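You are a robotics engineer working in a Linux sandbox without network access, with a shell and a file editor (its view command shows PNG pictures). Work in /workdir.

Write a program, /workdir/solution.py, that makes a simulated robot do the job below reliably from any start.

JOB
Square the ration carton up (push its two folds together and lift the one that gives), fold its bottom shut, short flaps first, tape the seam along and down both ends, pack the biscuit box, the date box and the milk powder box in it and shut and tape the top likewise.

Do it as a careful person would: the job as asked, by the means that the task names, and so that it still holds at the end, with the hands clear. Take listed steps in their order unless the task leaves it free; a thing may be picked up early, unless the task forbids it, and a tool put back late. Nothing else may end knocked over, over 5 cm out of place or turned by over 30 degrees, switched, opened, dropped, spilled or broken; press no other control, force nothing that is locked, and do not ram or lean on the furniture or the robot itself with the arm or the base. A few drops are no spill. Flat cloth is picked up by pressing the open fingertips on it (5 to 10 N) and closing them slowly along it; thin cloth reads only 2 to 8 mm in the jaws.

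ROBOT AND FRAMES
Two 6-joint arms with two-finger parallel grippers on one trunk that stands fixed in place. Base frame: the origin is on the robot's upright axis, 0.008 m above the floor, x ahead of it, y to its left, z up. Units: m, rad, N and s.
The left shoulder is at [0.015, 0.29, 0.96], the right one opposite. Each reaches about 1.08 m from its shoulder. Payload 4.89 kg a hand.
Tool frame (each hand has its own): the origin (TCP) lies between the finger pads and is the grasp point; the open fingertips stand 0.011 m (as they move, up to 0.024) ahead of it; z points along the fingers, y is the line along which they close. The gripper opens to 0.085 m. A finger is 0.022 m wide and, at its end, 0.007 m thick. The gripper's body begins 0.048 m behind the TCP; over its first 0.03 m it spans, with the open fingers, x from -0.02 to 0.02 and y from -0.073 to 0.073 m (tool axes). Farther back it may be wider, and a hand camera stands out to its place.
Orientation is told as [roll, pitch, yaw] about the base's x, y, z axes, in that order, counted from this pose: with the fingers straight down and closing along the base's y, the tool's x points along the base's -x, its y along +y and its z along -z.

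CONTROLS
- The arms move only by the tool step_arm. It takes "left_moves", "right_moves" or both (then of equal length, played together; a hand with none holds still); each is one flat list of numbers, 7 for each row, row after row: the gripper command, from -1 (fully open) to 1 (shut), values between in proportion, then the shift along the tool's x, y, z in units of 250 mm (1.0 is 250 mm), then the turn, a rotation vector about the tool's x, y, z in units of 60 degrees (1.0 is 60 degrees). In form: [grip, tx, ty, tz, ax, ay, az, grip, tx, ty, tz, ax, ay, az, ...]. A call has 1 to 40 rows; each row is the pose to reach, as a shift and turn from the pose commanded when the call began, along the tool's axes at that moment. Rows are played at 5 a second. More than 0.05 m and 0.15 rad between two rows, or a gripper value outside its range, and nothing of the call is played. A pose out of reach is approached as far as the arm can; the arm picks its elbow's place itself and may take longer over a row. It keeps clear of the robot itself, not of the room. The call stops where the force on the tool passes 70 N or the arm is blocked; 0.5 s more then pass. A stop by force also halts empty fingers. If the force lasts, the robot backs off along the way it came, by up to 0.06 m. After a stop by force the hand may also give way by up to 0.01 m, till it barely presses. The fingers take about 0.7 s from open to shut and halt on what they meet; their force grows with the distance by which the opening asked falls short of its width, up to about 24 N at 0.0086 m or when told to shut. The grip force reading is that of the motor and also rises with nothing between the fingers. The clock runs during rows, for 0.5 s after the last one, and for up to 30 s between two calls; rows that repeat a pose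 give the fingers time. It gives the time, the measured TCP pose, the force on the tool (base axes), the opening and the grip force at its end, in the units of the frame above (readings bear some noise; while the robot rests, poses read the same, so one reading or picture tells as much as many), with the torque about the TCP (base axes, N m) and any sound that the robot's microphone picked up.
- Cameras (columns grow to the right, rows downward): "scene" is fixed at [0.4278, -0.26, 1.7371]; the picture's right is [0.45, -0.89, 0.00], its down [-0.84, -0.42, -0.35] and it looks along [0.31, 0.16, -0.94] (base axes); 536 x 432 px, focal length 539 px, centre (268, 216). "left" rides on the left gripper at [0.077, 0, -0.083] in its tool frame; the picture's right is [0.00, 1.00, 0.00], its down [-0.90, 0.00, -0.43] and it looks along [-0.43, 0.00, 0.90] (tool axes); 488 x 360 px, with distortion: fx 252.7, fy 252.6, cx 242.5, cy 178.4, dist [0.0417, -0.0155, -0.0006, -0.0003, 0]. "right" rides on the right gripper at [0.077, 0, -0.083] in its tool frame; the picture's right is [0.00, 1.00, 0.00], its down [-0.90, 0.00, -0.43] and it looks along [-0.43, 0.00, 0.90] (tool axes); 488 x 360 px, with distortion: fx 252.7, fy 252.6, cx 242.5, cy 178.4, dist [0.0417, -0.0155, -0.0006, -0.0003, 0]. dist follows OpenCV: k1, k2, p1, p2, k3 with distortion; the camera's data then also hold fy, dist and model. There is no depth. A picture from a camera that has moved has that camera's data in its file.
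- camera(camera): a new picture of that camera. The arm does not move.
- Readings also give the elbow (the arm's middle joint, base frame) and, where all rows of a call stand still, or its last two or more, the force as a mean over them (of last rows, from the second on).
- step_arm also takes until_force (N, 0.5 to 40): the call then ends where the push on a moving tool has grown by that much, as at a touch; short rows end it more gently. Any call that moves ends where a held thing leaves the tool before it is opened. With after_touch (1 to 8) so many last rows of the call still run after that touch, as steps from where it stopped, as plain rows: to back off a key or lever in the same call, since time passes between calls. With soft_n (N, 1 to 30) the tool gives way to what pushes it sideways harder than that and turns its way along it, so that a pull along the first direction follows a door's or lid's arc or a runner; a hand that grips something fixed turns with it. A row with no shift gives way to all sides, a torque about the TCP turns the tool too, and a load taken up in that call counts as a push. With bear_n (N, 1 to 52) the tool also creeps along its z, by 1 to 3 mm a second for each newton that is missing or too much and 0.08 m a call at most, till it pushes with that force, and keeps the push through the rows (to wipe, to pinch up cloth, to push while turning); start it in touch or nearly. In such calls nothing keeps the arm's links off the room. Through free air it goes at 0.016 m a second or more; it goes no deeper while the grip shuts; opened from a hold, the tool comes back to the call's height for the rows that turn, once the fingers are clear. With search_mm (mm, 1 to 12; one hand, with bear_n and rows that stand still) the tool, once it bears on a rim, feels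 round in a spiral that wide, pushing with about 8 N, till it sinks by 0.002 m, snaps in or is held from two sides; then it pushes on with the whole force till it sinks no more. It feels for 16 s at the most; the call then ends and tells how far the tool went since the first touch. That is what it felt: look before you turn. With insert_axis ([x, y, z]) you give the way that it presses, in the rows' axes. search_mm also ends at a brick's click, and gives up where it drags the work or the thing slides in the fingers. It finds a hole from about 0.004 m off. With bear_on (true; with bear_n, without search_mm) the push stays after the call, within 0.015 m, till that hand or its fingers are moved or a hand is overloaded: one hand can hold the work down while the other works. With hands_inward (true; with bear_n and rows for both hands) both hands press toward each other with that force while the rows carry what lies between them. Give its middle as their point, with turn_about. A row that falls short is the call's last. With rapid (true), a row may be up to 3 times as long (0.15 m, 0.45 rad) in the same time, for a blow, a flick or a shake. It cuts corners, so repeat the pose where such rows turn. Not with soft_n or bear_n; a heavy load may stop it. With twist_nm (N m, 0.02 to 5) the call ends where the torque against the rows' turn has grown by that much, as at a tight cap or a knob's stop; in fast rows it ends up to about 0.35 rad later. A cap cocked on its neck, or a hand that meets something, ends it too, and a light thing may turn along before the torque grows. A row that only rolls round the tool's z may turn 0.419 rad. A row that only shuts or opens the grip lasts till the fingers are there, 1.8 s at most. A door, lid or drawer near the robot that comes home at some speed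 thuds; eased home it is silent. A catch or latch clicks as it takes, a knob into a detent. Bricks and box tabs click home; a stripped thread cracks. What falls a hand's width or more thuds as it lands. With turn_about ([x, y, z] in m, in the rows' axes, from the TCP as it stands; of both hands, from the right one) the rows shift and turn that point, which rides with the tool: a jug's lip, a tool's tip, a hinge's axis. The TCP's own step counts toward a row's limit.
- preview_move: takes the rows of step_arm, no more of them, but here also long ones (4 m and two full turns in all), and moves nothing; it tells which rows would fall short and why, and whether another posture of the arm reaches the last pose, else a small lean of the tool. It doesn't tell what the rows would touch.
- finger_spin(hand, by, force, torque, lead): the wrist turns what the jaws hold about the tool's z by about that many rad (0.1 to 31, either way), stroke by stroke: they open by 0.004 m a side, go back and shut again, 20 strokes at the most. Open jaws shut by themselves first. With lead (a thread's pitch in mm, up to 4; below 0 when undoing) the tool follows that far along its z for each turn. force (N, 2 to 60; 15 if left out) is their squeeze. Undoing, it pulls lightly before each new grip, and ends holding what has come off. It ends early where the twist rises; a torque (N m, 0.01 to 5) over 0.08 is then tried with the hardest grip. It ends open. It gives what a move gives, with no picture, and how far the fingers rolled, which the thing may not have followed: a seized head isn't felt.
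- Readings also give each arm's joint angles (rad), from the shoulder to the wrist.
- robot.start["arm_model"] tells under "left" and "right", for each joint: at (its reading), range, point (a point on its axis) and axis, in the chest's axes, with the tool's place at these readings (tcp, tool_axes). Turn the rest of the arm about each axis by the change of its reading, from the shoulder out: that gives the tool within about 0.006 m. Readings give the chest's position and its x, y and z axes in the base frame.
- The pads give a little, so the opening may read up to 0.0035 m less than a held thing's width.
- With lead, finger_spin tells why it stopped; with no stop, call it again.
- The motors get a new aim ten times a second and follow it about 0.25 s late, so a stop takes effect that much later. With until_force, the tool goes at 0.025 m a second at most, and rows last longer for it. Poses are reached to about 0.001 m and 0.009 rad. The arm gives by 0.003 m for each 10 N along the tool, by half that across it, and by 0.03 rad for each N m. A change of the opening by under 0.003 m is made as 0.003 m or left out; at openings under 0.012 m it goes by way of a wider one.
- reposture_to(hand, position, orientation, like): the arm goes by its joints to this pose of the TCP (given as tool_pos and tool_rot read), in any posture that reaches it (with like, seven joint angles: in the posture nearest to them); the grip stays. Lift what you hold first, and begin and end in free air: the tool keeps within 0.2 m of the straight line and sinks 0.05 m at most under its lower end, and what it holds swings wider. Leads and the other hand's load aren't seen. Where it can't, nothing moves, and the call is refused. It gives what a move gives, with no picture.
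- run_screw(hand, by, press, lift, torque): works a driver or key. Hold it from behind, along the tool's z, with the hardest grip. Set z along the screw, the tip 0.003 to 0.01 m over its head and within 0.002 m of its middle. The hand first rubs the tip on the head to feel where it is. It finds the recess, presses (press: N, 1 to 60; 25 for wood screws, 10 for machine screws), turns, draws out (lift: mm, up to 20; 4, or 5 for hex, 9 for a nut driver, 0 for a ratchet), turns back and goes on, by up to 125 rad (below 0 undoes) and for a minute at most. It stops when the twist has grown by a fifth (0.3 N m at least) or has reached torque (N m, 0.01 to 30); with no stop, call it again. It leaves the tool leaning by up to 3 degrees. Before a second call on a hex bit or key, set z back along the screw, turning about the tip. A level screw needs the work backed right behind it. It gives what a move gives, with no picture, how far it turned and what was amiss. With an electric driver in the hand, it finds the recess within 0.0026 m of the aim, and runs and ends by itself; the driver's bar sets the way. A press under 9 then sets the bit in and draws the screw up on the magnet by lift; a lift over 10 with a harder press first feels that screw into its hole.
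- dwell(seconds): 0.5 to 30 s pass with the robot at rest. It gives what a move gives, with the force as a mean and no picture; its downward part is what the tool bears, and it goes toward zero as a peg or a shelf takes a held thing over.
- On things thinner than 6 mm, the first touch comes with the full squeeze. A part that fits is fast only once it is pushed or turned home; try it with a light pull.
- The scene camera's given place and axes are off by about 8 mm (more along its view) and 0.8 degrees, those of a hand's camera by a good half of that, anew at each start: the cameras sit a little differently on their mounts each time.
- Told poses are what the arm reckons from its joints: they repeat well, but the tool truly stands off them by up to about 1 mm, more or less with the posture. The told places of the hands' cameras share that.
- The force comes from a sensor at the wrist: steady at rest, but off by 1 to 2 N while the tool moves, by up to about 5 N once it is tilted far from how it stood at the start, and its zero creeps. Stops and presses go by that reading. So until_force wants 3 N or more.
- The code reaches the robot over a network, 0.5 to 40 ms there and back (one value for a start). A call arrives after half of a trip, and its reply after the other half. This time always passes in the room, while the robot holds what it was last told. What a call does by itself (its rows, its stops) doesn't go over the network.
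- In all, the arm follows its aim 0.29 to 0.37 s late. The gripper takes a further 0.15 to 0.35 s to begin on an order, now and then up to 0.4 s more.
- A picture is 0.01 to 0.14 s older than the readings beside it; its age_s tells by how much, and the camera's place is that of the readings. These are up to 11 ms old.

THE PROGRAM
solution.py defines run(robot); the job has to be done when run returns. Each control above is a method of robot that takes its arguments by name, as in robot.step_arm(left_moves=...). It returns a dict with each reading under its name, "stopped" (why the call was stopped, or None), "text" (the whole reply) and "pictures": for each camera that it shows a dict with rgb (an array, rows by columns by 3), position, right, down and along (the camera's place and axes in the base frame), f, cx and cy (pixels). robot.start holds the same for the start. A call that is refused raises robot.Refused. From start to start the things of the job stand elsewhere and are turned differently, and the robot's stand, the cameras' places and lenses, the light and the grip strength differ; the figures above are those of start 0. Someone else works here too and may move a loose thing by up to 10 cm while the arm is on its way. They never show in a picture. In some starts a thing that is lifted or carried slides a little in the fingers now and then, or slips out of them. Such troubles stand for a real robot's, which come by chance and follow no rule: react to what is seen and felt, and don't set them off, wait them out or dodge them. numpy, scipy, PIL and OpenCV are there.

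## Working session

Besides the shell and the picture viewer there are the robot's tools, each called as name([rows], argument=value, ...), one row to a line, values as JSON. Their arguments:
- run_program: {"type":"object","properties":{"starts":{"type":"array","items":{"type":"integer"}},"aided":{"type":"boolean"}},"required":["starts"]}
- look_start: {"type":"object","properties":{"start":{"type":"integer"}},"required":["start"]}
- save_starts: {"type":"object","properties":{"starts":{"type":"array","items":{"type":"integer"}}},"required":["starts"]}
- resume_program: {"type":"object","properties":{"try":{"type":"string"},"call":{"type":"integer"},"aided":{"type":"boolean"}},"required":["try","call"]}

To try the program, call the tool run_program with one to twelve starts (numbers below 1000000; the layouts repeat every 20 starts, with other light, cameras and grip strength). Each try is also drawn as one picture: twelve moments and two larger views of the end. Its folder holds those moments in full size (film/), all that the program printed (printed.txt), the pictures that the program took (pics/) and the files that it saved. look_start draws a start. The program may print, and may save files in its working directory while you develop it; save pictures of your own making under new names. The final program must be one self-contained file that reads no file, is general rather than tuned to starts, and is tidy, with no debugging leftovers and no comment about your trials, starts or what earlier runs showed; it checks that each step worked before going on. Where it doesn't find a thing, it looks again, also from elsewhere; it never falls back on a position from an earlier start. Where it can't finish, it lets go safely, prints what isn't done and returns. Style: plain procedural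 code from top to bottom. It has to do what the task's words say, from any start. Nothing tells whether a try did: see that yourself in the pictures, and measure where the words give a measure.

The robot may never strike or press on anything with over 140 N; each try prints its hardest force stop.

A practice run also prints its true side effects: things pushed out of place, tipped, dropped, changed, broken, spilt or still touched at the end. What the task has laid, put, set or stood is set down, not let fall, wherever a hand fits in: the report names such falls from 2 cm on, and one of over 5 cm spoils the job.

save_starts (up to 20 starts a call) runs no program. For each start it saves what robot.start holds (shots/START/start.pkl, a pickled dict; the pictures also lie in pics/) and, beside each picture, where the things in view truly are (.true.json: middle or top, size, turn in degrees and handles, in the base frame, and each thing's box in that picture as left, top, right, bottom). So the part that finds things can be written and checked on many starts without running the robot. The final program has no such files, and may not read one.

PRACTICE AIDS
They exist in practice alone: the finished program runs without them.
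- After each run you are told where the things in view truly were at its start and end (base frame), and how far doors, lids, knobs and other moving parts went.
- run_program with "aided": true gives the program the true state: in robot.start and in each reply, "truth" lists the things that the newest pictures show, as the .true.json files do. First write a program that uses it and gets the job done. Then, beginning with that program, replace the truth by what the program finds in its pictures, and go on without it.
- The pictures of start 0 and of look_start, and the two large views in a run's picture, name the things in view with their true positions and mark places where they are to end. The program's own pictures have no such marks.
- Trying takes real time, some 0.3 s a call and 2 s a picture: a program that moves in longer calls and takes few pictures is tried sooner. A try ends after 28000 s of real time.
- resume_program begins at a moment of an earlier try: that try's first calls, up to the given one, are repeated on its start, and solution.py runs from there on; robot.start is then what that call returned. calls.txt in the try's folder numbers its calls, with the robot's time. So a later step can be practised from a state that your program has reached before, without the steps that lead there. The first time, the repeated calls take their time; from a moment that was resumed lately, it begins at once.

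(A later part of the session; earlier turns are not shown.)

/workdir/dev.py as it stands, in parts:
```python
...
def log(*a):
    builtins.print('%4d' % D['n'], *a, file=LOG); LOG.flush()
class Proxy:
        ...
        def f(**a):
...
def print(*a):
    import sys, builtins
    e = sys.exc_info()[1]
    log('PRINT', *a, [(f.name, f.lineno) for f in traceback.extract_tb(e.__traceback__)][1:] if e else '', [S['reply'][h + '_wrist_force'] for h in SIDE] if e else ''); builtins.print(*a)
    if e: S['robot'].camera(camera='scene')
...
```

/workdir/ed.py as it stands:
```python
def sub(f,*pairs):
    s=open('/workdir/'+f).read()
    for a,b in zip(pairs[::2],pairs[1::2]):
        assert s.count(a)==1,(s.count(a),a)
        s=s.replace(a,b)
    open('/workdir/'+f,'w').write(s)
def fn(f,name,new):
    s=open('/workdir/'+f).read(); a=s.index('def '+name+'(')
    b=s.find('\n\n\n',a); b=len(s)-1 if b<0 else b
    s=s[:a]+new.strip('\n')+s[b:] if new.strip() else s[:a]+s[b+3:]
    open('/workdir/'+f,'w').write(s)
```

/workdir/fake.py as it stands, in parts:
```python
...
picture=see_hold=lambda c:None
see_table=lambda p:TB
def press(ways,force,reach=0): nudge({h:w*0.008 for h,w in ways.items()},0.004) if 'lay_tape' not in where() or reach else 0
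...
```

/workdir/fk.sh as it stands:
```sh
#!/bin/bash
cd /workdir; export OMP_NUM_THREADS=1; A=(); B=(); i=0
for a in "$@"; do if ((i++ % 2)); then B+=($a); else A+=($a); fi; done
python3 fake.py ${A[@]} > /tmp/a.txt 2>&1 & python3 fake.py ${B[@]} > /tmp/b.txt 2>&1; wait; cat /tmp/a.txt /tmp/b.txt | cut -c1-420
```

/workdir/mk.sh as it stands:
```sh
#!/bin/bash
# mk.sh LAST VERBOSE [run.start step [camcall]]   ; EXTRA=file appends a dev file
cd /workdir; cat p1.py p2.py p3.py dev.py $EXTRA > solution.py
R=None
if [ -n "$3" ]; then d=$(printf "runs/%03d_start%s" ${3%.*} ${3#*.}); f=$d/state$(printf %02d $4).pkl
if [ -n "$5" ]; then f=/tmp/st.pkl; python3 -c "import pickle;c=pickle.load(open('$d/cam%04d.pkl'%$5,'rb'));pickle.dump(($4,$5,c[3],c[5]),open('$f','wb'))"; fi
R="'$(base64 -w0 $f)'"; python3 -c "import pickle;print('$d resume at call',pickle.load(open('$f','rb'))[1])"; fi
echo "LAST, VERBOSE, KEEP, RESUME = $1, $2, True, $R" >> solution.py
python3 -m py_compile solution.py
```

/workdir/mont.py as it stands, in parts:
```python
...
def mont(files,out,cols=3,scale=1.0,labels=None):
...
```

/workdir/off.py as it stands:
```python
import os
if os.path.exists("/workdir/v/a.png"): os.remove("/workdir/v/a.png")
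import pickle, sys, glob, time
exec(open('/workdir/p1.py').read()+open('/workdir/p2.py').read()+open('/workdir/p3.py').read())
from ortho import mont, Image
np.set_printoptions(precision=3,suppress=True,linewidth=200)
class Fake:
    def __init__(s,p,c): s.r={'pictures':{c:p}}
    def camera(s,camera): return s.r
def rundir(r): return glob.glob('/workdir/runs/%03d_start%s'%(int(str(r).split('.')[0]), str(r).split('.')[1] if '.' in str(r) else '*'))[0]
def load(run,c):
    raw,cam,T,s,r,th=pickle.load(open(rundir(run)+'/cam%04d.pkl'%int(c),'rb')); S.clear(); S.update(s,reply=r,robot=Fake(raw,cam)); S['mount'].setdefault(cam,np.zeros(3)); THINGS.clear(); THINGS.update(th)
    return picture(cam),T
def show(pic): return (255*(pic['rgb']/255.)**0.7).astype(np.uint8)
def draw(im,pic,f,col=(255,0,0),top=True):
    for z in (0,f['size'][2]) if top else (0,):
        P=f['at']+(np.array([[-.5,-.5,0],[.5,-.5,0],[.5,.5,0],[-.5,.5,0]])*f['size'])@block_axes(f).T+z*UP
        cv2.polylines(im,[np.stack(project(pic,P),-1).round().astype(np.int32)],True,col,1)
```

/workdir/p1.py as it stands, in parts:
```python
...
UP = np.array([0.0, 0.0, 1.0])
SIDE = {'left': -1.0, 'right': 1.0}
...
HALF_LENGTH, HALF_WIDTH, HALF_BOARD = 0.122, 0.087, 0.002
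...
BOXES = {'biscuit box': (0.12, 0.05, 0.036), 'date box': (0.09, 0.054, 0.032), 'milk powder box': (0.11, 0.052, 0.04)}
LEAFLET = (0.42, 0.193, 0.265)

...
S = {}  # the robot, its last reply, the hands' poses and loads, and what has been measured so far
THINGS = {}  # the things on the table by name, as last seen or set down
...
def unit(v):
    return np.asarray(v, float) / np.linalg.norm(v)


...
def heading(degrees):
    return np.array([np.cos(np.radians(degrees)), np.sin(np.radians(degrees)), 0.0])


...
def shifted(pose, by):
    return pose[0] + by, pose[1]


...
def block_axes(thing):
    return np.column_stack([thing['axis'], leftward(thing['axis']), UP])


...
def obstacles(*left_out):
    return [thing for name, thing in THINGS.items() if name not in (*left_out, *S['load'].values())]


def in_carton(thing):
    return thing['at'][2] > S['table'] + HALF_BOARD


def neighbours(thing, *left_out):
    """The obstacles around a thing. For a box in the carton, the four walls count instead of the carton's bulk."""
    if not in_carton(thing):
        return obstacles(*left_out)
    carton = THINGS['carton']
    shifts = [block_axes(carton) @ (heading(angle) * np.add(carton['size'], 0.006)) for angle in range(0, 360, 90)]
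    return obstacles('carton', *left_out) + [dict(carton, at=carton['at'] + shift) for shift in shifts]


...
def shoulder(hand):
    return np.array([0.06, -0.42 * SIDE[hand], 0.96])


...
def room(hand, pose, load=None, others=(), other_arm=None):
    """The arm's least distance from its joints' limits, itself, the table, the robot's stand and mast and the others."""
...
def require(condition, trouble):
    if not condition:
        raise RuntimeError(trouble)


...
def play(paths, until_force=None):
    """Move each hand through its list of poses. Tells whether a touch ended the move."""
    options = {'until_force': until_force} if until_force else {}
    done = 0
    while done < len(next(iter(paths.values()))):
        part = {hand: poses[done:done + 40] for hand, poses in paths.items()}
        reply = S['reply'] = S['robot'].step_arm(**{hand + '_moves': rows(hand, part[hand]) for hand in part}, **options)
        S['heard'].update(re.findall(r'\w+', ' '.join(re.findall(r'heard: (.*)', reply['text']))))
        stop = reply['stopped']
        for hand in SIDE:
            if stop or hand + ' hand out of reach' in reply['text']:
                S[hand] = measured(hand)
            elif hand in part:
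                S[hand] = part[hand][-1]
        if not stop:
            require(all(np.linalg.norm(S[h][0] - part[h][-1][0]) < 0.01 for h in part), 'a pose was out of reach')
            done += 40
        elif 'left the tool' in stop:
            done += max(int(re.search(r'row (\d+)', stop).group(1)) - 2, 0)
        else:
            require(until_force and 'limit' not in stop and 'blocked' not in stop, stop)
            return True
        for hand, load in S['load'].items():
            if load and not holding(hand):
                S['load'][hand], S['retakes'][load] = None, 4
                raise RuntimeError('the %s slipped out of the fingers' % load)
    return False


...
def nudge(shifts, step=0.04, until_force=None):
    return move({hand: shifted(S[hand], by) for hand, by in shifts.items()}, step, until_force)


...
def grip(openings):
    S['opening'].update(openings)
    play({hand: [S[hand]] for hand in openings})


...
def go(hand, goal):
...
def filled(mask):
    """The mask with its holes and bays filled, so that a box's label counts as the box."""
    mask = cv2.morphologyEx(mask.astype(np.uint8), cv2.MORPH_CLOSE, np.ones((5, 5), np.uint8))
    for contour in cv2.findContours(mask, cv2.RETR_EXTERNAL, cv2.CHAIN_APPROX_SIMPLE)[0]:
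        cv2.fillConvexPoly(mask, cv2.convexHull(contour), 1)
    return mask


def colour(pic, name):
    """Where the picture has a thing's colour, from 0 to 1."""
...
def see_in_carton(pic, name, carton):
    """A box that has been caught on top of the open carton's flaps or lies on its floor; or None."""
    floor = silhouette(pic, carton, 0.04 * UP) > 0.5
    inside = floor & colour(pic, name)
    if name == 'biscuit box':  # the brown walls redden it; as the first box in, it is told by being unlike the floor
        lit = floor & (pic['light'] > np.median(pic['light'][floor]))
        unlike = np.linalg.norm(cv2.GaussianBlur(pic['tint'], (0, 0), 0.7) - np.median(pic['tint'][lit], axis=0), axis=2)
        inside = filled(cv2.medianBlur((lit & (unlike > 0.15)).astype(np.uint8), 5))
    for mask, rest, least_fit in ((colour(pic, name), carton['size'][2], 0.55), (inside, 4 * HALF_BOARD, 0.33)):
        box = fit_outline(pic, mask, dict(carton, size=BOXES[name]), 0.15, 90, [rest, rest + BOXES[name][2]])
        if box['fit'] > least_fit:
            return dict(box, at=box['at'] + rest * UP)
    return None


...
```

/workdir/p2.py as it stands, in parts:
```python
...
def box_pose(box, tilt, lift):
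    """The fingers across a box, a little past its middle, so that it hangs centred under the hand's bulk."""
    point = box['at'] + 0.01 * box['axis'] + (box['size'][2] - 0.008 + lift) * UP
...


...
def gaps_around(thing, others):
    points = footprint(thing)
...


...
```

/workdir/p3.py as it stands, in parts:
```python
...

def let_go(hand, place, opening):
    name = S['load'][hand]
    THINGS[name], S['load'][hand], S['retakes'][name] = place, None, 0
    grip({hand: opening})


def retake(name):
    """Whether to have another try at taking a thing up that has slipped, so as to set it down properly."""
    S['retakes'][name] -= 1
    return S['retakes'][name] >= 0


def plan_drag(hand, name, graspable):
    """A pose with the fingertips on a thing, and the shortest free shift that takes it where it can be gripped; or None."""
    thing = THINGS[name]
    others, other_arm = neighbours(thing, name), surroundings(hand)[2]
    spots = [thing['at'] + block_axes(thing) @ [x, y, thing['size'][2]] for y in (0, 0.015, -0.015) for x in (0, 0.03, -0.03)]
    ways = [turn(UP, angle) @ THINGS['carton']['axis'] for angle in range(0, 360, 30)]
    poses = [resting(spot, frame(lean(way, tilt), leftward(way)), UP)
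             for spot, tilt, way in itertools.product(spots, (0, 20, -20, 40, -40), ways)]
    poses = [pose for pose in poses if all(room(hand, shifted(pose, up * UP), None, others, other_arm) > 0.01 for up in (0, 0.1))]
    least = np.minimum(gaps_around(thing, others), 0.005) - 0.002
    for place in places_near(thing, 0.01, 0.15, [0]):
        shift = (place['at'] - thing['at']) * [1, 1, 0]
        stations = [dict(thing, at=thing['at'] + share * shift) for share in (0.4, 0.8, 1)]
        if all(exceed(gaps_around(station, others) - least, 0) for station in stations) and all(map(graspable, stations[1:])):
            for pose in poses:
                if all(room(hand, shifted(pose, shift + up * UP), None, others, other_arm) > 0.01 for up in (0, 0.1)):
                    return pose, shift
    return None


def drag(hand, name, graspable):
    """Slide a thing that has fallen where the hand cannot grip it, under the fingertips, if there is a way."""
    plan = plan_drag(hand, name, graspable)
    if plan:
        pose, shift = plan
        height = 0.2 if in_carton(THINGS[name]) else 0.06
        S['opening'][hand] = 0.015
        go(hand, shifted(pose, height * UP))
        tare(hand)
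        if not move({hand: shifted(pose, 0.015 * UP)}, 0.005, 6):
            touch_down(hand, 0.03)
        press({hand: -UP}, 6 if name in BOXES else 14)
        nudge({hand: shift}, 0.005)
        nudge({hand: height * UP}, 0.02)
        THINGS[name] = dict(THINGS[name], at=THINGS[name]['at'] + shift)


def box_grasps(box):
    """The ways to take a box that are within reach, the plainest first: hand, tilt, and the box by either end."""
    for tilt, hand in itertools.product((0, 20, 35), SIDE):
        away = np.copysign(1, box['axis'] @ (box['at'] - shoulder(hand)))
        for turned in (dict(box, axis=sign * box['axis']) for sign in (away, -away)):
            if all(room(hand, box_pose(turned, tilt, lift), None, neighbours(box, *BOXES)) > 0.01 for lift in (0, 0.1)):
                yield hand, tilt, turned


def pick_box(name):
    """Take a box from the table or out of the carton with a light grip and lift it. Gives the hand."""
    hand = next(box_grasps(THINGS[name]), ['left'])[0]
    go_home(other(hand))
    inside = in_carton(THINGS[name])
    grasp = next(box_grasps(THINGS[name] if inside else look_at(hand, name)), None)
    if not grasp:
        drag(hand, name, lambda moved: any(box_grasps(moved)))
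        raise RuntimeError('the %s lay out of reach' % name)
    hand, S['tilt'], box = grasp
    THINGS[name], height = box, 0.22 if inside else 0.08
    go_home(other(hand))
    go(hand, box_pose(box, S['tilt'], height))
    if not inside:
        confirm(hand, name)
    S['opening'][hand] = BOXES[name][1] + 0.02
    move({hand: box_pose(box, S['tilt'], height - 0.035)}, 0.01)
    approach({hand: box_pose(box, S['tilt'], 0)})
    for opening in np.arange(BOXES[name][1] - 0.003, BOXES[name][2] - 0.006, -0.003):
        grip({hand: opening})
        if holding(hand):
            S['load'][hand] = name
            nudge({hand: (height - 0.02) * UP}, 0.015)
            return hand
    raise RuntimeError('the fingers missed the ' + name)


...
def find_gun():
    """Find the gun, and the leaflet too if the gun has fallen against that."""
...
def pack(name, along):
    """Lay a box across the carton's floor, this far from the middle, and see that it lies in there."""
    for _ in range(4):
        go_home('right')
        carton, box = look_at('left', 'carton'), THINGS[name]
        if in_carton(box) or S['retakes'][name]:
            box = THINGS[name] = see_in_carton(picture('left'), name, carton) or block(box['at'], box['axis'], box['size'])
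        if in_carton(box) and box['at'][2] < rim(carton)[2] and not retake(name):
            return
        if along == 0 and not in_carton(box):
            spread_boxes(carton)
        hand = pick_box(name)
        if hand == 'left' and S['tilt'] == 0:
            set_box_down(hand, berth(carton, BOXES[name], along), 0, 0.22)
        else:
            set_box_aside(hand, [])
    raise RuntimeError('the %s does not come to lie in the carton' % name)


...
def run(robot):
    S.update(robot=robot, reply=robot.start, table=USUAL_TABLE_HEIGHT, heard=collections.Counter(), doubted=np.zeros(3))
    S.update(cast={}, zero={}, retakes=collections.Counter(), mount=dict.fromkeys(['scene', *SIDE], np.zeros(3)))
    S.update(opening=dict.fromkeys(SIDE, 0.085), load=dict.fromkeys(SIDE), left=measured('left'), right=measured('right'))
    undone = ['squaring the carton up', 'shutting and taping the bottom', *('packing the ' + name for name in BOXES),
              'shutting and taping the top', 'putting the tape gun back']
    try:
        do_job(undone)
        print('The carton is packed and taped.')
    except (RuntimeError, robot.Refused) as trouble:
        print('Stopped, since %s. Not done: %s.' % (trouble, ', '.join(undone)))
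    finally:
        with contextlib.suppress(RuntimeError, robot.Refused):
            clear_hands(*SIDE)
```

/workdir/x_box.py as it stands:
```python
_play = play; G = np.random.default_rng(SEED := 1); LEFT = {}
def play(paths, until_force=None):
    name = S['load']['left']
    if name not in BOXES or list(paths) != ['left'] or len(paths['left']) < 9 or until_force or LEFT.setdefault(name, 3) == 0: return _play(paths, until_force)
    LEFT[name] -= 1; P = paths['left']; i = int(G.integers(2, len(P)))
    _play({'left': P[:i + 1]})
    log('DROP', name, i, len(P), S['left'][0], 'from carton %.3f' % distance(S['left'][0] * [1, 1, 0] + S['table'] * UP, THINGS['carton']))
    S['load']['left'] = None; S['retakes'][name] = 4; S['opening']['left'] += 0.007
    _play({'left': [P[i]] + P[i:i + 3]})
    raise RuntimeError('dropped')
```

View /workdir/v/a.png

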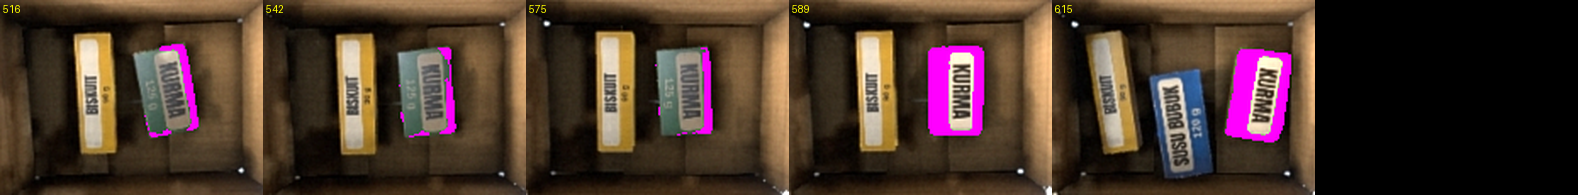

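```bash
cd /workdir; cat > e.py <<'E'
from ed import *
sub('p1.py',"    inside = floor & colour(pic, name)\n","    inside, least_inside = floor & colour(pic, name), 0.08\n",
"        inside = filled(cv2.medianBlur((lit & (unlike > 0.15)).astype(np.uint8), 5))\n","        inside, least_inside = filled(cv2.medianBlur((lit & (unlike > 0.15)).astype(np.uint8), 5)), 0.3\n",
"(inside, 4 * HALF_BOARD, 0.33)","(inside, 4 * HALF_BOARD, least_inside)",
"np.add(carton['size'], 0.006)","np.subtract(carton['size'], 0.003)",
"LEAFLET = (0.42","OFF_CENTRE = (0, 0.008, -0.008, 0.016, -0.016, 0.024, -0.024)  # where along a thing the fingers may go in a tight spot\nLEAFLET = (0.42")
sub('p3.py',"for x in (0, 0.03, -0.03)]","for x in OFF_CENTRE]")
fn('p3.py','box_grasps','''
def box_grasps(box):
    """The ways to take a box that are within reach, the plainest first: hand, tilt, and the box by either end."""
    others = neighbours(box, *BOXES)
    for tilt, hand in itertools.product((0, 20, 35), SIDE):
        away = np.copysign(1, box['axis'] @ (box['at'] - shoulder(hand)))
        for sign, off in itertools.product((away, -away), OFF_CENTRE if in_carton(box) else [0]):
            turned = dict(box, at=box['at'] + off * box['axis'], axis=sign * box['axis'])
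            if all(room(hand, box_pose(turned, tilt, lift), None, others) > 0.01 for lift in (0, 0.1)):
                yield hand, tilt, turned
''')
E
python3 e.py; sed -i 's/SEED := 1/SEED := 2/; s/i = int(G.integers(2, len(P)))/i = int(G.integers(len(P) \/\/ 3, len(P) * 3 \/\/ 4))/; s/len(paths\[.left.\]) < 9/len(paths["left"]) < 16/' x_box.py;  EXTRA=x_box.py ./mk.sh 16 0 70.64 14; cat > dl.sh <<'E'
#!/bin/bash
cd /workdir; d=$(ls -d runs/* | sort | tail -1); grep -E "DROP|DRAG|inside|PRINT|RECOV|STOP|REACH${1:+|$1}" $d/log.txt | grep -v "since dropped" | sed 's/\[\[.*//; s/tilt None//; s/array//g; s/PRINT Trying again, since//' | cut -c1-150 | head -${2:-50}
E
chmod +x dl.sh
```

```text
runs/070_start64 resume at call 415
```

resume_program(try="070_start64", call=415)

```text
start 64: the program ran to its end; ended at 1493 s after 246 calls; force stops 0; side effects: ration milk was dropped, not set down; ration biscuits was dropped, not set down; biscuit box was let fall 22 cm into its place; milk powder box was let fall 16 cm into its place; picture: runs/074_start64/film.png
truly, at the start (base frame, m): biscuit box middle [0.472, 0.186, 0.75], turned 33.0 degrees; ration carton inside top [0.299, -0.043, 0.82], turned -84.0 degrees; date box middle [0.519, 0.054, 0.748], turned -174.0 degrees; milk powder box middle [0.625, 0.173, 0.752], turned -28.0 degrees; leaflet middle [0.779, -0.187, 0.864], turned -86.0 degrees; ration carton back top flap middle [0.454, -0.199, 0.743], turned to 0.0 degrees (shut 90.0, open 0.0); red tape gun middle [0.472, -0.533, 0.761], turned 16.0 degrees; ration carton back wall middle [0.36, -0.208, 0.743], turned to 178.0 degrees (shut 90.0, open 0.0); ration carton front top flap middle [0.437, -0.03, 0.733], turned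 to 0.0 degrees (shut 90.0, open 0.0)
truly, at the end (base frame, m): ration carton middle [0.483, -0.062, 0.784], turned 148.0 degrees; biscuit box middle [0.458, 0.032, 0.757], turned 39.0 degrees; ration carton inside top [0.528, 0.012, 0.74], turned 148.0 degrees; date box middle [0.52, 0.003, 0.762], turned 43.0 degrees; milk powder box middle [0.522, 0.078, 0.798], turned 148.0 degrees; red tape gun middle [0.47, -0.528, 0.761], turned 25.0 degrees
truly, parts that move: ration carton back top flap turns from 90 (shut) to 0 (open) degrees: 0 at the start, 0 to 1.4 on the way, 1.1 at the end; ration carton back wall turns from 90 (shut) to 0 (open) degrees: 178 at the start, 90.8 to 178 on the way, 90.8 at the end; ration carton front top flap turns from 90 (shut) to 0 (open) degrees: 0 at the start, -0.6 to 0 on the way, -0.6 at the end; ration carton left top flap turns from 90 (shut) to 0 (open) degrees: -0 at the start, -0 to -0 on the way, -0 at the end; ration carton right top flap turns from 90 (shut) to 0 (open) degrees: 0.3 at the start, -1.4 to 0.3 on the way, -1.3 at the end; ration carton left wall turns from 90 (shut) to 0 (open) degrees: 89.2 at the start, 89.2 to 89.2 on the way, 89.2 at the end; ration carton right wall turns from 90 (shut) to 0 (open) degrees: 89.2 at the start, 89.2 to 89.2 on the way, 89.2 at the end; ration carton back bottom flap turns from 90 (shut) to 0 (open) degrees: 90.1 at the start, 90 to 90.1 on the way, 90 at the end
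Trying again, since dropped
Trying again, since the biscuit box lay out of reach
Trying again, since the biscuit box lay out of reach
Trying again, since the biscuit box lay out of reach
Trying again, since the fingers met something on their way
Trying again, since the date box slipped out of the fingers
Trying again, since dropped
Trying again, since the date box lay out of reach
Trying again, since dropped
Trying again, since dropped
Trying again, since dropped
Trying again, since the milk powder box lay out of reach
Trying again, since the milk powder box lay out of reach
Trying again, since the milk powder box lay out of reach
Trying again, since the milk powder box lay out of reach
The carton is packed and taped.
```

```bash
cd /workdir; ./dl.sh
```

```text
 430 DROP biscuit box 21 32 [0.483 0.066 0.988] from carton -0.048
 437 inside biscuit box (([0.07 , 0.018, 0.008]), -22, 0.81)
 437 DRAG ('left', 'biscuit box') (([0.439, 0.031, 0.801]), ([-0.34 ,  0.036, -0.94 ]), ([ 0.02, -0.01, -0.  ])) cpu 1
 445  the biscuit box lay out of reach [('pack', 1602), ('pick_box', 1099)] 
 452 inside biscuit box (([0.069, 0.017, 0.008]), -23, 0.8)
 452 DRAG ('left', 'biscuit box') (([0.452, 0.024, 0.801]), ([-0.34 ,  0.036, -0.94 ]), ([ 0.02, -0.01, -0.  ])) cpu 1
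 460  the biscuit box lay out of reach [('pack', 1602), ('pick_box', 1099)] 
 468 inside biscuit box (([0.066, 0.018, 0.008]), -22, 0.8)
 468 DRAG ('left', 'biscuit box') (([0.466, 0.017, 0.801]), ([-0.34 ,  0.036, -0.94 ]), ([ 0.02,  0.  , -0.  ])) cpu 1
 476  the biscuit box lay out of reach [('pack', 1602), ('pick_box', 1099)] 
 482 inside biscuit box (([0.053, 0.026, 0.008]), -43, 0.59)
 485  the fingers met something on their way [('pack', 1602), ('pick_box', 1108), ('approach', 323), ('require', 248)] 
 494 inside biscuit box (([0.064, 0.017, 0.008]), -23, 0.76)
 505 STOP stopped in row 11 (left hand): the held thing left the tool; the commanded pose is now the measured one
 505  the date box slipped out of the fingers [('pack', 1604), ('set_box_down', 1120), ('go', 409), ('play', 1776), ('play', 301)] 
 511 inside date box None
 522 DROP date box 9 26 [0.691 0.094 0.989] from carton 0.074
 529 inside date box None
 533 DRAG ('left', 'date box') (([0.691, 0.095, 0.787]), ([-0., -0., -1.]), ([0.01, 0.01, 0.  ])) cpu 1
 540  the date box lay out of reach [('pack', 1602), ('pick_box', 1099)] 
 546 inside date box None
 555 DROP date box 9 22 [0.649 0.077 0.989] from carton 0.036
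 562 inside date box None
 580 inside date box (([0.003, 0.007, 0.008]), -14, 0.58)
 603 DROP milk powder box 10 21 [0.564 0.17  0.991] from carton 0.068
 610 inside milk powder box None
 632 DROP milk powder box 29 45 [0.532 0.062 0.991] from carton -0.040
 639 inside milk powder box (([ 0.045, -0.053,  0.008]), -86, 0.65)
 639 DRAG ('left', 'milk powder box') None cpu 1
 639  the milk powder box lay out of reach [('pack', 1602), ('pick_box', 1099)] 
 645 inside milk powder box (([ 0.043, -0.054,  0.008]), -87, 0.68)
 645 DRAG ('left', 'milk powder box') None cpu 1
 645  the milk powder box lay out of reach [('pack', 1602), ('pick_box', 1099)] 
 650 inside milk powder box (([ 0.046, -0.055,  0.008]), -76, 0.67)
 650 DRAG ('left', 'milk powder box') None cpu 1
 650  the milk powder box lay out of reach [('pack', 1602), ('pick_box', 1099)] 
 655 inside milk powder box (([ 0.047, -0.052,  0.008]), -86, 0.62)
 655 DRAG ('left', 'milk powder box') None cpu 1
 655  the milk powder box lay out of reach [('pack', 1602), ('pick_box', 1099)] 
 660 inside milk powder box (([ 0.043, -0.055,  0.008]), -88, 0.6)
 660 PRINT The carton is packed and taped.  
```

```bash
cd /workdir; cat > e.py <<'E'
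from ed import *
sub('p1.py',"S['load'][hand], S['retakes'][load] = None, 4","S['load'][hand], S['fallen'][load] = None, 0")
sub('p3.py',"retakes=collections.Counter()","fallen={}",
"neighbours(thing, name), surroundings","obstacles(name), surroundings",
"        height = 0.2 if in_carton(THINGS[name]) else 0.06\n","",
"        go(hand, shifted(pose, height * UP))\n        tare","        go(hand, shifted(pose, 0.06 * UP))\n        tare",
"        nudge({hand: shift}, 0.005)\n        nudge({hand: height * UP}, 0.02)","        nudge({hand: shift}, 0.005)\n        nudge({hand: 0.06 * UP}, 0.02)",
"    if not grasp:\n        drag(hand, name, lambda moved: any(box_grasps(moved)))\n        raise RuntimeError('the %s lay out of reach' % name)\n",
"    if not grasp and not inside:\n        drag(hand, name, lambda moved: any(box_grasps(moved)))\n    require(grasp, 'the %s lay out of reach' % name)\n",
"or S['retakes'][name]:","or name in S['fallen']:",
"and not retake(name):","and not (any(box_grasps(box)) and retake(name)):",
"        print('The carton is packed and taped.')\n","        print('The carton is packed and taped.', *('The %s slipped and lies as it fell.' % name for name in S['fallen']))\n",
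"[x, y, thing['size'][2]] for y in (0, 0.015, -0.015) for x in OFF_CENTRE]","[x, y, thing['size'][2]] for y in OFF_CENTRE[:3] for x in OFF_CENTRE]")
fn('p3.py','let_go','''
def let_go(hand, place, opening):
    S['fallen'].pop(S['load'][hand], None)
    THINGS[S['load'][hand]], S['load'][hand] = place, None
    grip({hand: opening})
''')
fn('p3.py','retake','''
def retake(name):
    """Whether the thing has slipped and is worth another try at taking it up, so as to set it down properly."""
    if name not in S['fallen']:
        return False
    S['fallen'][name] += 1
    return S['fallen'][name] <= 4
''')
fn('p1.py','neighbours','''
def around_box(box):
    """What the hand keeps clear of at a box. Within the carton, the four walls count instead of the carton's bulk."""
    if not in_carton(box):
        return obstacles(*BOXES)
    carton = THINGS['carton']
    shifts = [block_axes(carton) @ (heading(angle) * np.subtract(carton['size'], 0.003)) for angle in range(0, 360, 90)]
    return obstacles('carton', *BOXES) + [dict(carton, at=carton['at'] + shift) for shift in shifts]
''')
sub('p3.py',"neighbours(box, *BOXES)","around_box(box)")
E
python3 e.py; sed -i "s/S\['retakes'\]\[name\] = 4/S['fallen'][name] = 0/" x_box.py; cat > x_gun.py <<'E'
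_play = play; G = np.random.default_rng(SEED := 1); LEFT = [4]
def play(paths, until_force=None):
    name = S['load']['right']; st = [f.name for f in traceback.extract_stack()]
    if st[-3:-1] != ['tape_seam', 'go'] or 'right' not in paths: return _play(paths, until_force)
    if not LEFT[0]: log('RECOVERED all'); D['i'] = 99; raise KeyboardInterrupt
    LEFT[0] -= 1; P = paths['right']; i = int(G.integers(len(P) * 2 // 3, len(P)))
    _play({'right': P[:i + 1]})
    log('DROP', i, len(P), S['right'][0])
    S['load']['right'] = None; S['fallen'][name] = 0; S['opening']['right'] = 0.03
    _play({'right': [P[i]] * 2 + P[i:i + 3]}); grip({'right': 0.085})
    raise RuntimeError('dropped')
_run2 = run
def run(robot):
    try: _run2(robot)
    except KeyboardInterrupt: pass
E
EXTRA=x_gun.py ./mk.sh 9 0 70.64 9
```

```text
runs/070_start64 resume at call 238
```

resume_program(try="070_start64", call=238)

```text
start 64: the program ran to its end; ended at 1241 s after 308 calls; force stops 0; side effects: none; picture: runs/075_start64/film.png
truly, at the start (base frame, m): biscuit box middle [0.472, 0.186, 0.75], turned 33.0 degrees; ration carton inside top [0.299, -0.043, 0.82], turned -84.0 degrees; date box middle [0.519, 0.054, 0.748], turned -174.0 degrees; milk powder box middle [0.625, 0.173, 0.752], turned -28.0 degrees; leaflet middle [0.779, -0.187, 0.864], turned -86.0 degrees; ration carton back top flap middle [0.454, -0.199, 0.743], turned to 0.0 degrees (shut 90.0, open 0.0); red tape gun middle [0.472, -0.533, 0.761], turned 16.0 degrees; ration carton back wall middle [0.36, -0.208, 0.743], turned to 178.0 degrees (shut 90.0, open 0.0); ration carton front top flap middle [0.437, -0.03, 0.733], turned to 0.0 degrees (shut 90.0, open 0.0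)
truly, at the end (base frame, m): ration carton middle [0.433, -0.044, 0.868], turned -39.0 degrees; biscuit box middle [0.412, 0.247, 0.75], turned 32.0 degrees; ration carton inside top [0.487, 0.024, 0.913], turned -39.0 degrees; date box middle [0.773, 0.13, 0.748], turned -175.0 degrees; milk powder box middle [0.585, 0.293, 0.752], turned -28.0 degrees
truly, parts that move: ration carton back top flap turns from 90 (shut) to 0 (open) degrees: 0 at the start, 0 to 2.1 on the way, 0.7 at the end; ration carton back wall turns from 90 (shut) to 0 (open) degrees: 178 at the start, 49.8 to 178 on the way, 90.7 at the end; ration carton front top flap turns from 90 (shut) to 0 (open) degrees: 0 at the start, -1 to 0.7 on the way, 0.7 at the end; ration carton left top flap turns from 90 (shut) to 0 (open) degrees: 0 at the start, 0 to 0 on the way, -0 at the end; ration carton left wall turns from 90 (shut) to 0 (open) degrees: 2 at the start, 2 to 130.2 on the way, 89.4 at the end; ration carton back bottom flap turns from 90 (shut) to 0 (open) degrees: 0 at the start, 0 to 90.3 on the way, 67 at the end; ration carton front bottom flap turns from 90 (shut) to 0 (open) degrees: 0 at the start, 0 to 90.3 on the way, 65.7 at the end; ration carton left bottom flap turns from 90 (shut) to 0 (open) degrees: 0 at the start, 0 to 92.9 on the way, 88.6 at the end
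Trying again, since dropped
Trying again, since dropped
Trying again, since dropped
Trying again, since dropped
```

```bash
cd /workdir; ./dl.sh "pick gun|see tape" 40
```

```text
 241 see tape gun [ 0.474 -0.534] heel0 16 h0.058 fit 0.78  
 241 pick gun (0, 48, 8) heel 0
 243 see tape gun [ 0.475 -0.532] heel0 17 h0.058 fit 0.54  
 249 DROP 37 45 [ 0.684 -0.24   1.08 ]
 256 see tape gun None  
 258 see tape gun None  
 260 see tape gun None  
 262 see tape gun [ 0.634 -0.27 ] heel180 105 h0.065 fit 0.67  
 265 see tape gun None  
 268 see tape gun None  
 270 see tape gun [ 0.634 -0.27 ] heel180 105 h0.065 fit 0.66  
 273 see tape gun [ 0.632 -0.271] heel180 111 h0.065 fit 0.72  
 276 pick gun (0, 48, 0) heel 180
 289 see tape gun [ 0.442 -0.545] heel90 22 h0.130 fit 0.81  
 291 see tape gun [ 0.439 -0.546] heel90 22 h0.130 fit 0.76  
 291 pick gun (0, 48, 0) heel 90
 303 see tape gun [ 0.464 -0.548] heel0 -16 h0.058 fit 0.82  
 303 pick gun (0, 20, 0) heel 0
 305 see tape gun [ 0.463 -0.549] heel0 -16 h0.058 fit 0.77  
 317 see tape gun [ 0.505 -0.564] heel0 17 h0.058 fit 0.78  
 317 pick gun (0, 48, 0) heel 0
 320 see tape gun [ 0.507 -0.563] heel0 17 h0.058 fit 0.55  
 327 DROP 40 48 [ 0.691 -0.24   1.082]
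 335 see tape gun None  
 337 see tape gun None  
 340 see tape gun None  
 342 see tape gun None  
 345 see tape gun [ 0.645 -0.327] heel180 125 h0.065 fit 0.40  
 348 see tape gun [ 0.637 -0.317] heel180 128 h0.065 fit 0.38  
 350 see tape gun [ 0.641 -0.32 ] heel180 125 h0.065 fit 0.68  
 350 pick gun (0, 48, 0) heel 180
 363 see tape gun [ 0.439 -0.539] heel90 24 h0.130 fit 0.82  
 366 see tape gun [ 0.437 -0.54 ] heel90 24 h0.130 fit 0.80  
 366 pick gun (0, 48, 0) heel 90
 378 see tape gun [ 0.463 -0.553] heel0 -14 h0.058 fit 0.83  
 378 pick gun (0, 20, 0) heel 0
 380 see tape gun [ 0.462 -0.552] heel0 -14 h0.058 fit 0.76  
 392 see tape gun [ 0.503 -0.564] heel0 17 h0.058 fit 0.79  
 392 pick gun (0, 48, 0) heel 0
 395 see tape gun [ 0.505 -0.563] heel0 17 h0.058 fit 0.57  
```

```bash
cd /workdir; sed -i 's/len(P) \* 2 \/\/ 3/len(P) - 4/' x_gun.py; EXTRA=x_gun.py ./mk.sh 9 0 70.65 9
```

```text
runs/070_start65 resume at call 257
```

resume_program(try="070_start65", call=257)

```text
start 65: the program ran to its end; ended at 1117 s after 184 calls; force stops 0; side effects: none; picture: runs/076_start65/film.png
truly, at the start (base frame, m): biscuit box middle [0.435, 0.238, 0.76], turned -172.0 degrees; ration carton inside top [0.435, -0.119, 0.831], turned -88.0 degrees; date box middle [0.376, 0.088, 0.758], turned 76.0 degrees; milk powder box middle [0.591, 0.187, 0.762], turned 45.0 degrees; ration carton back wall middle [0.487, -0.287, 0.754], turned to 178.0 degrees (shut 90.0, open 0.0); ration carton back top flap middle [0.581, -0.283, 0.754], turned to 0.0 degrees (shut 90.0, open 0.0); ration carton front top flap middle [0.573, -0.113, 0.744], turned to 0.0 degrees (shut 90.0, open 0.0); ration carton left wall middle [0.478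, -0.082, 0.751], turned to 2.0 degrees (shut 90.0, open 0.0); ration carton left top flap middle [0.568, -0.079, 0.751], turned to 0.0 degrees (shut 90.0, open 0.0); ration carton back bottom flap middle [0.393, -0.291, 0.754], turned to 0.0 degrees (shut 90.0, open 0.0); ration carton front bottom flap middle [0.386, -0.121, 0.744], turned to 0.0 degrees (shut 90.0, open 0.0); ration carton left bottom flap middle [0.388, -0.086, 0.751], turned to 0.0 degrees (shut 90.0, open 0.0); leaflet middle [0.812, -0.056, 0.875], turned -85.0 degrees; red tape gun middle [0.548, -0.479, 0.771], turned 16.0 degrees
truly, at the end (base frame, m): ration carton middle [0.483, -0.128, 0.879], turned -9.0 degrees; biscuit box middle [0.435, 0.238, 0.76], turned -172.0 degrees; ration carton inside top [0.496, -0.042, 0.923], turned -9.0 degrees; date box middle [0.296, 0.208, 0.758], turned 76.0 degrees; milk powder box middle [0.685, 0.232, 0.762], turned 50.0 degrees
truly, parts that move: ration carton back wall turns from 90 (shut) to 0 (open) degrees: 178 at the start, 47.5 to 178 on the way, 91 at the end; ration carton back top flap turns from 90 (shut) to 0 (open) degrees: 0 at the start, 0 to 3.3 on the way, 1.3 at the end; ration carton front top flap turns from 90 (shut) to 0 (open) degrees: 0 at the start, -1.4 to 1 on the way, 0.7 at the end; ration carton left wall turns from 90 (shut) to 0 (open) degrees: 2 at the start, 2 to 132.5 on the way, 89 at the end; ration carton left top flap turns from 90 (shut) to 0 (open) degrees: 0 at the start, 0 to 0 on the way, -0 at the end; ration carton back bottom flap turns from 90 (shut) to 0 (open) degrees: 0 at the start, 0 to 90.3 on the way, 52.4 at the end; ration carton front bottom flap turns from 90 (shut) to 0 (open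) degrees: 0 at the start, 0 to 90.3 on the way, 52.4 at the end; ration carton left bottom flap turns from 90 (shut) to 0 (open) degrees: 0 at the start, 0 to 93.1 on the way, 88.2 at the end
Trying again, since dropped
Trying again, since dropped
Trying again, since dropped
Trying again, since the tape gun lay out of reach
Trying again, since the tape gun lay out of reach
Trying again, since the tape gun lay out of reach
Trying again, since the tape gun lay out of reach
Trying again, since the tape gun lay out of reach
Trying again, since the tape gun lay out of reach
Trying again, since the tape gun lay out of reach
Trying again, since the tape gun lay out of reach
Stopped, since the tape gun lay out of reach. Not done: shutting and taping the bottom, packing the biscuit box, packing the date box, packing the milk powder box, shutting and taping the top, putting the tape gun back.
```

```bash
cd /workdir; ./dl.sh "pick gun" 30
```

```text
 260 pick gun (0, 48, 0) heel 0
 269 DROP 54 57 [ 0.766 -0.088  1.149]
 287 pick gun (0, 8, 4) heel 90
 301 pick gun (0, 48, 0) heel 0
 309 DROP 35 37 [ 0.784 -0.09   1.124]
 332 pick gun (0, 28, -8) heel 180
 348 pick gun (0, 48, 0) heel 90
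 359 pick gun (0, 40, 0) heel 0
 368 DROP 63 64 [ 0.8   -0.093  1.107]
 385 DRAG ('right', 'tape gun') None cpu 1
 385  the tape gun lay out of reach [('tape_seam', 1547), ('fetch_gun', 1251), ('find_gun', 1186)] 
 390 DRAG ('right', 'tape gun') None cpu 1
 390  the tape gun lay out of reach [('tape_seam', 1547), ('fetch_gun', 1251), ('find_gun', 1186)] 
 396 DRAG ('right', 'tape gun') None cpu 1
 396  the tape gun lay out of reach [('tape_seam', 1547), ('fetch_gun', 1251), ('find_gun', 1186)] 
 402 DRAG ('right', 'tape gun') None cpu 1
 402  the tape gun lay out of reach [('tape_seam', 1547), ('fetch_gun', 1251), ('find_gun', 1186)] 
 409 DRAG ('right', 'tape gun') None cpu 1
 409  the tape gun lay out of reach [('tape_seam', 1547), ('fetch_gun', 1251), ('find_gun', 1186)] 
 416 DRAG ('right', 'tape gun') None cpu 1
 416  the tape gun lay out of reach [('tape_seam', 1547), ('fetch_gun', 1251), ('find_gun', 1186)] 
 421 DRAG ('right', 'tape gun') None cpu 1
 421  the tape gun lay out of reach [('tape_seam', 1547), ('fetch_gun', 1251), ('find_gun', 1186)] 
 428 DRAG ('right', 'tape gun') None cpu 1
 428  the tape gun lay out of reach [('tape_seam', 1547), ('fetch_gun', 1251), ('find_gun', 1186)] 
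 435 DRAG ('right', 'tape gun') None cpu 1
 435 PRINT Stopped, since the tape gun lay out of reach. Not done: shutting and taping the bottom, packing the biscuit box, packing the date box, pack
```

```bash
cd /workdir; grep -E "^ 3(7|8)" runs/076_start65/log.txt | cut -c1-100 | head -8; ls runs/076_start65/cam038*; python3 - <<'E'
from off import *
ims=[]
for n in sorted(glob.glob('runs/076_start65/cam038*'))[-3:-1]:
    pic,_=load('76.65',n[-8:-4]); im=show(pic).copy()
    for t in ('tape gun','leaflet'): draw(im,pic,THINGS[t],top=False)
    ims.append(Image.fromarray(im))
mont(ims,'v/a.png',2,0.9,['a','b'])
load('76.65',390); print(list(THINGS)); print(gaps_around(THINGS['tape gun'],obstacles('tape gun')))
E
```

```text
 370    ['heard: thud'] [4.1, -0.9, -2.3]
 370 PRINT Trying again, since dropped [('tape_seam', 1552), ('go', 409), ('play', 1782)] [[-1.3, -0
 375 see tape gun None  tilt None
 377 see tape gun None  tilt None
 379 see tape gun [0.828 0.018] heel0 -169 h0.058 fit 0.80  tilt None
 382 see tape gun [0.823 0.017] heel0 -169 h0.058 fit 0.84  tilt None
 385 see leaflet None  tilt None
 385 DRAG ('right', 'tape gun') None cpu 1
runs/076_start65/cam0382.pkl
runs/076_start65/cam0385.pkl
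runs/076_start65/cam0386.pkl
runs/076_start65/cam0388.pkl
['carton', 'leaflet', 'tape gun', 'biscuit box', 'date box', 'milk powder box']
[-0.07   0.02  -0.078  0.241  0.365  0.12 ]
```

View /workdir/v/a.png

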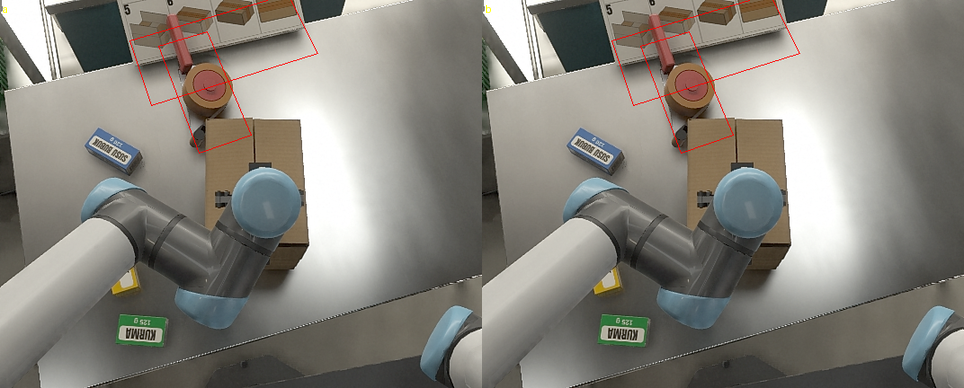

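```bash
cd /workdir; cat > x_dg.py <<'E'
def tape_seam():
    for d in ([0.07, 0, 0], [0, 0.06, 0]):
        g = find_gun(); drag('right', 'tape gun', lambda m: (m['at'] - g['at']) @ unit(d) > 0.8 * np.linalg.norm(d) - 0.001)
    find_gun()
E
EXTRA=x_dg.py ./mk.sh 9 0 70.65 9
```

```text
runs/070_start65 resume at call 257
```

resume_program(try="070_start65", call=257)

```text
start 65: the program ran to its end; ended at 729 s after 26 calls; force stops 0; side effects: none; picture: runs/077_start65/film.png
truly, at the start (base frame, m): biscuit box middle [0.435, 0.238, 0.76], turned -172.0 degrees; ration carton inside top [0.435, -0.119, 0.831], turned -88.0 degrees; date box middle [0.376, 0.088, 0.758], turned 76.0 degrees; milk powder box middle [0.591, 0.187, 0.762], turned 45.0 degrees; ration carton back wall middle [0.487, -0.287, 0.754], turned to 178.0 degrees (shut 90.0, open 0.0); ration carton back top flap middle [0.581, -0.283, 0.754], turned to 0.0 degrees (shut 90.0, open 0.0); ration carton front top flap middle [0.573, -0.113, 0.744], turned to 0.0 degrees (shut 90.0, open 0.0); ration carton left wall middle [0.478, -0.082, 0.751], turned to 2.0 degrees (shut 90.0, open 0.0); ration carton left top flap middle [0.568, -0.079, 0.751], turned to 0.0 degrees (shut 90.0, open 0.0); ration carton back bottom flap middle [0.393, -0.291, 0.754], turned to 0.0 degrees (shut 90.0, open 0.0); ration carton front bottom flap middle [0.386, -0.121, 0.744], turned to 0.0 degrees (shut 90.0, open 0.0); ration carton left bottom flap middle [0.388, -0.086, 0.751], turned to 0.0 degrees (shut 90.0, open 0.0); leaflet middle [0.812, -0.056, 0.875], turned -85.0 degrees; red tape gun middle [0.548, -0.479, 0.771], turned 16.0 degrees
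truly, at the end (base frame, m): ration carton middle [0.481, -0.128, 0.879], turned -9.0 degrees; biscuit box middle [0.435, 0.238, 0.76], turned -172.0 degrees; ration carton inside top [0.495, -0.042, 0.923], turned -9.0 degrees; date box middle [0.296, 0.208, 0.758], turned 76.0 degrees; milk powder box middle [0.685, 0.232, 0.762], turned 50.0 degrees
truly, parts that move: ration carton back wall turns from 90 (shut) to 0 (open) degrees: 178 at the start, 90.9 to 178 on the way, 90.9 at the end; ration carton back top flap turns from 90 (shut) to 0 (open) degrees: 0 at the start, 0 to 0 on the way, 0 at the end; ration carton front top flap turns from 90 (shut) to 0 (open) degrees: 0 at the start, -1.2 to 0 on the way, -1.2 at the end; ration carton left wall turns from 90 (shut) to 0 (open) degrees: 2 at the start, 2 to 89.1 on the way, 89.1 at the end; ration carton left top flap turns from 90 (shut) to 0 (open) degrees: 0 at the start, 0 to 0 on the way, -0 at the end; ration carton back bottom flap turns from 90 (shut) to 0 (open) degrees: 0 at the start, 0 to 90.3 on the way, 52.4 at the end; ration carton front bottom flap turns from 90 (shut) to 0 (open) degrees: 0 at the start, 0 to 90.3 on the way, 52.3 at the end; ration carton left bottom flap turns from 90 (shut) to 0 (open) degrees: 0 at the start, 0 to 90 on the way, 88.1 at the end
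The carton is packed and taped.
```

```bash
cd /workdir; ./dl.sh "see tape" 30
```

```text
 259 see tape gun [ 0.549 -0.478] heel0 17 h0.058 fit 0.84  
 259 DRAG ('right', 'tape gun') (([ 0.549, -0.478,  0.823]), ([-0.,  0., -1.]), ([0.07, 0.  , 0.  ])) cpu 1
 268 see tape gun [ 0.619 -0.479] heel0 16 h0.058 fit 0.84  
 268 DRAG ('right', 'tape gun') (([ 0.619, -0.479,  0.823]), ([-0., -0., -1.]), ([0.  , 0.06, 0.  ])) cpu 1
 277 see tape gun [ 0.621 -0.423] heel0 11 h0.058 fit 0.84  
 277 PRINT The carton is packed and taped.  
```

```bash
cd /workdir; sed -i 's/^see_table=lambda p:TB/see_table=lambda p:TB\nsee_in_carton=lambda p,n,c:THINGS[n]/' fake.py; sed -i "s/^def touch_down(h,d,force=4): \(.*\); return True/def touch_down(h,d,force=4): \1; return d!=0.036/" fake.py; ./fk.sh 0 2 3 6 7 10 | grep -vE "^      " | cut -c1-200; for i in 1 2 3; do cp p$i.py p$i.bak2; done; ./mk.sh 99 1
```

```text
0 {s: [ 0.69 -0.09] -78 m0.025, c: [0.53 0.01] 160 m0.026, parks: 3, gun: [(0, 48, 0)@0.00, (0, 48, 0)@0.00]} t=1033 cpu=12
   !! the carton is nowhere to be seen [('survey', 960), ('search', 916), ('require', 51), ('require', 248)]
3 {} t=14 cpu=0
   !! the carton is nowhere to be seen [('survey', 960), ('search', 916), ('require', 51), ('require', 248)]
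7 {} t=14 cpu=0
2 {s: [ 0.69 -0.08] -79 m0.025, c: [0.55 0.03] 160 m0.026, parks: 3, gun: [(0, 48, 0)@0.00, (0, 48, 0)@0.00]} t=1040 cpu=9
   !! the carton is nowhere to be seen [('survey', 960), ('search', 916), ('require', 51), ('require', 248)]
6 {} t=14 cpu=0
   !! the carton is nowhere to be seen [('survey', 960), ('search', 916), ('require', 51), ('require', 248)]
10 {} t=14 cpu=0
```

```bash
cd /workdir; python3 - <<'E'
from ed import *
sub('p3.py',"def run(robot):\n","def run(robot):\n    THINGS.clear()\n    S.clear()\n")
E
./fk.sh 0 2 3 6 7 10 | grep -vE "^      " | cut -c1-200; for i in 1 2 3; do cp p$i.py p$i.bak2; done; ./mk.sh 99 1
```

```text
0 {s: [ 0.69 -0.09] -78 m0.025, c: [0.53 0.01] 160 m0.026, parks: 3, gun: [(0, 48, 0)@0.00, (0, 48, 0)@0.00]} t=1033 cpu=12
3 {s: [ 0.54 -0.2 ] -92 m0.028, c: [0.53 0.03] 150 m0.026, parks: 2, gun: [(0, 48, 0)@0.00, (0, 48, 0)@0.00]} t=955 cpu=11
7 {s: [ 0.5  -0.14] -93 m0.028, c: [0.53 0.01] 160 m0.026, parks: 2, gun: [(0, 20, 0)@0.00, (0, 48, 0)@0.14, (0, 48, 0)@0.11, (0, 20, 0)@0.11]} t=997 cpu=31 
2 {s: [ 0.69 -0.08] -79 m0.025, c: [0.55 0.03] 160 m0.026, parks: 3, gun: [(0, 48, 0)@0.00, (0, 48, 0)@0.00]} t=1040 cpu=10
6 {s: [ 0.71 -0.16] -84 m0.024, c: [ 0.65 -0.07] 170 m0.026, parks: 2, gun: [(0, 48, 0)@0.00, (0, 48, 0)@0.00]} t=1032 cpu=10
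10 {s: [ 0.6  -0.22] -88 m0.028, c: [0.55 0.03] 160 m0.026, parks: 3, gun: [(0, 48, 0)@0.00, (0, 48, 0)@0.00]} t=948 cpu=9
```

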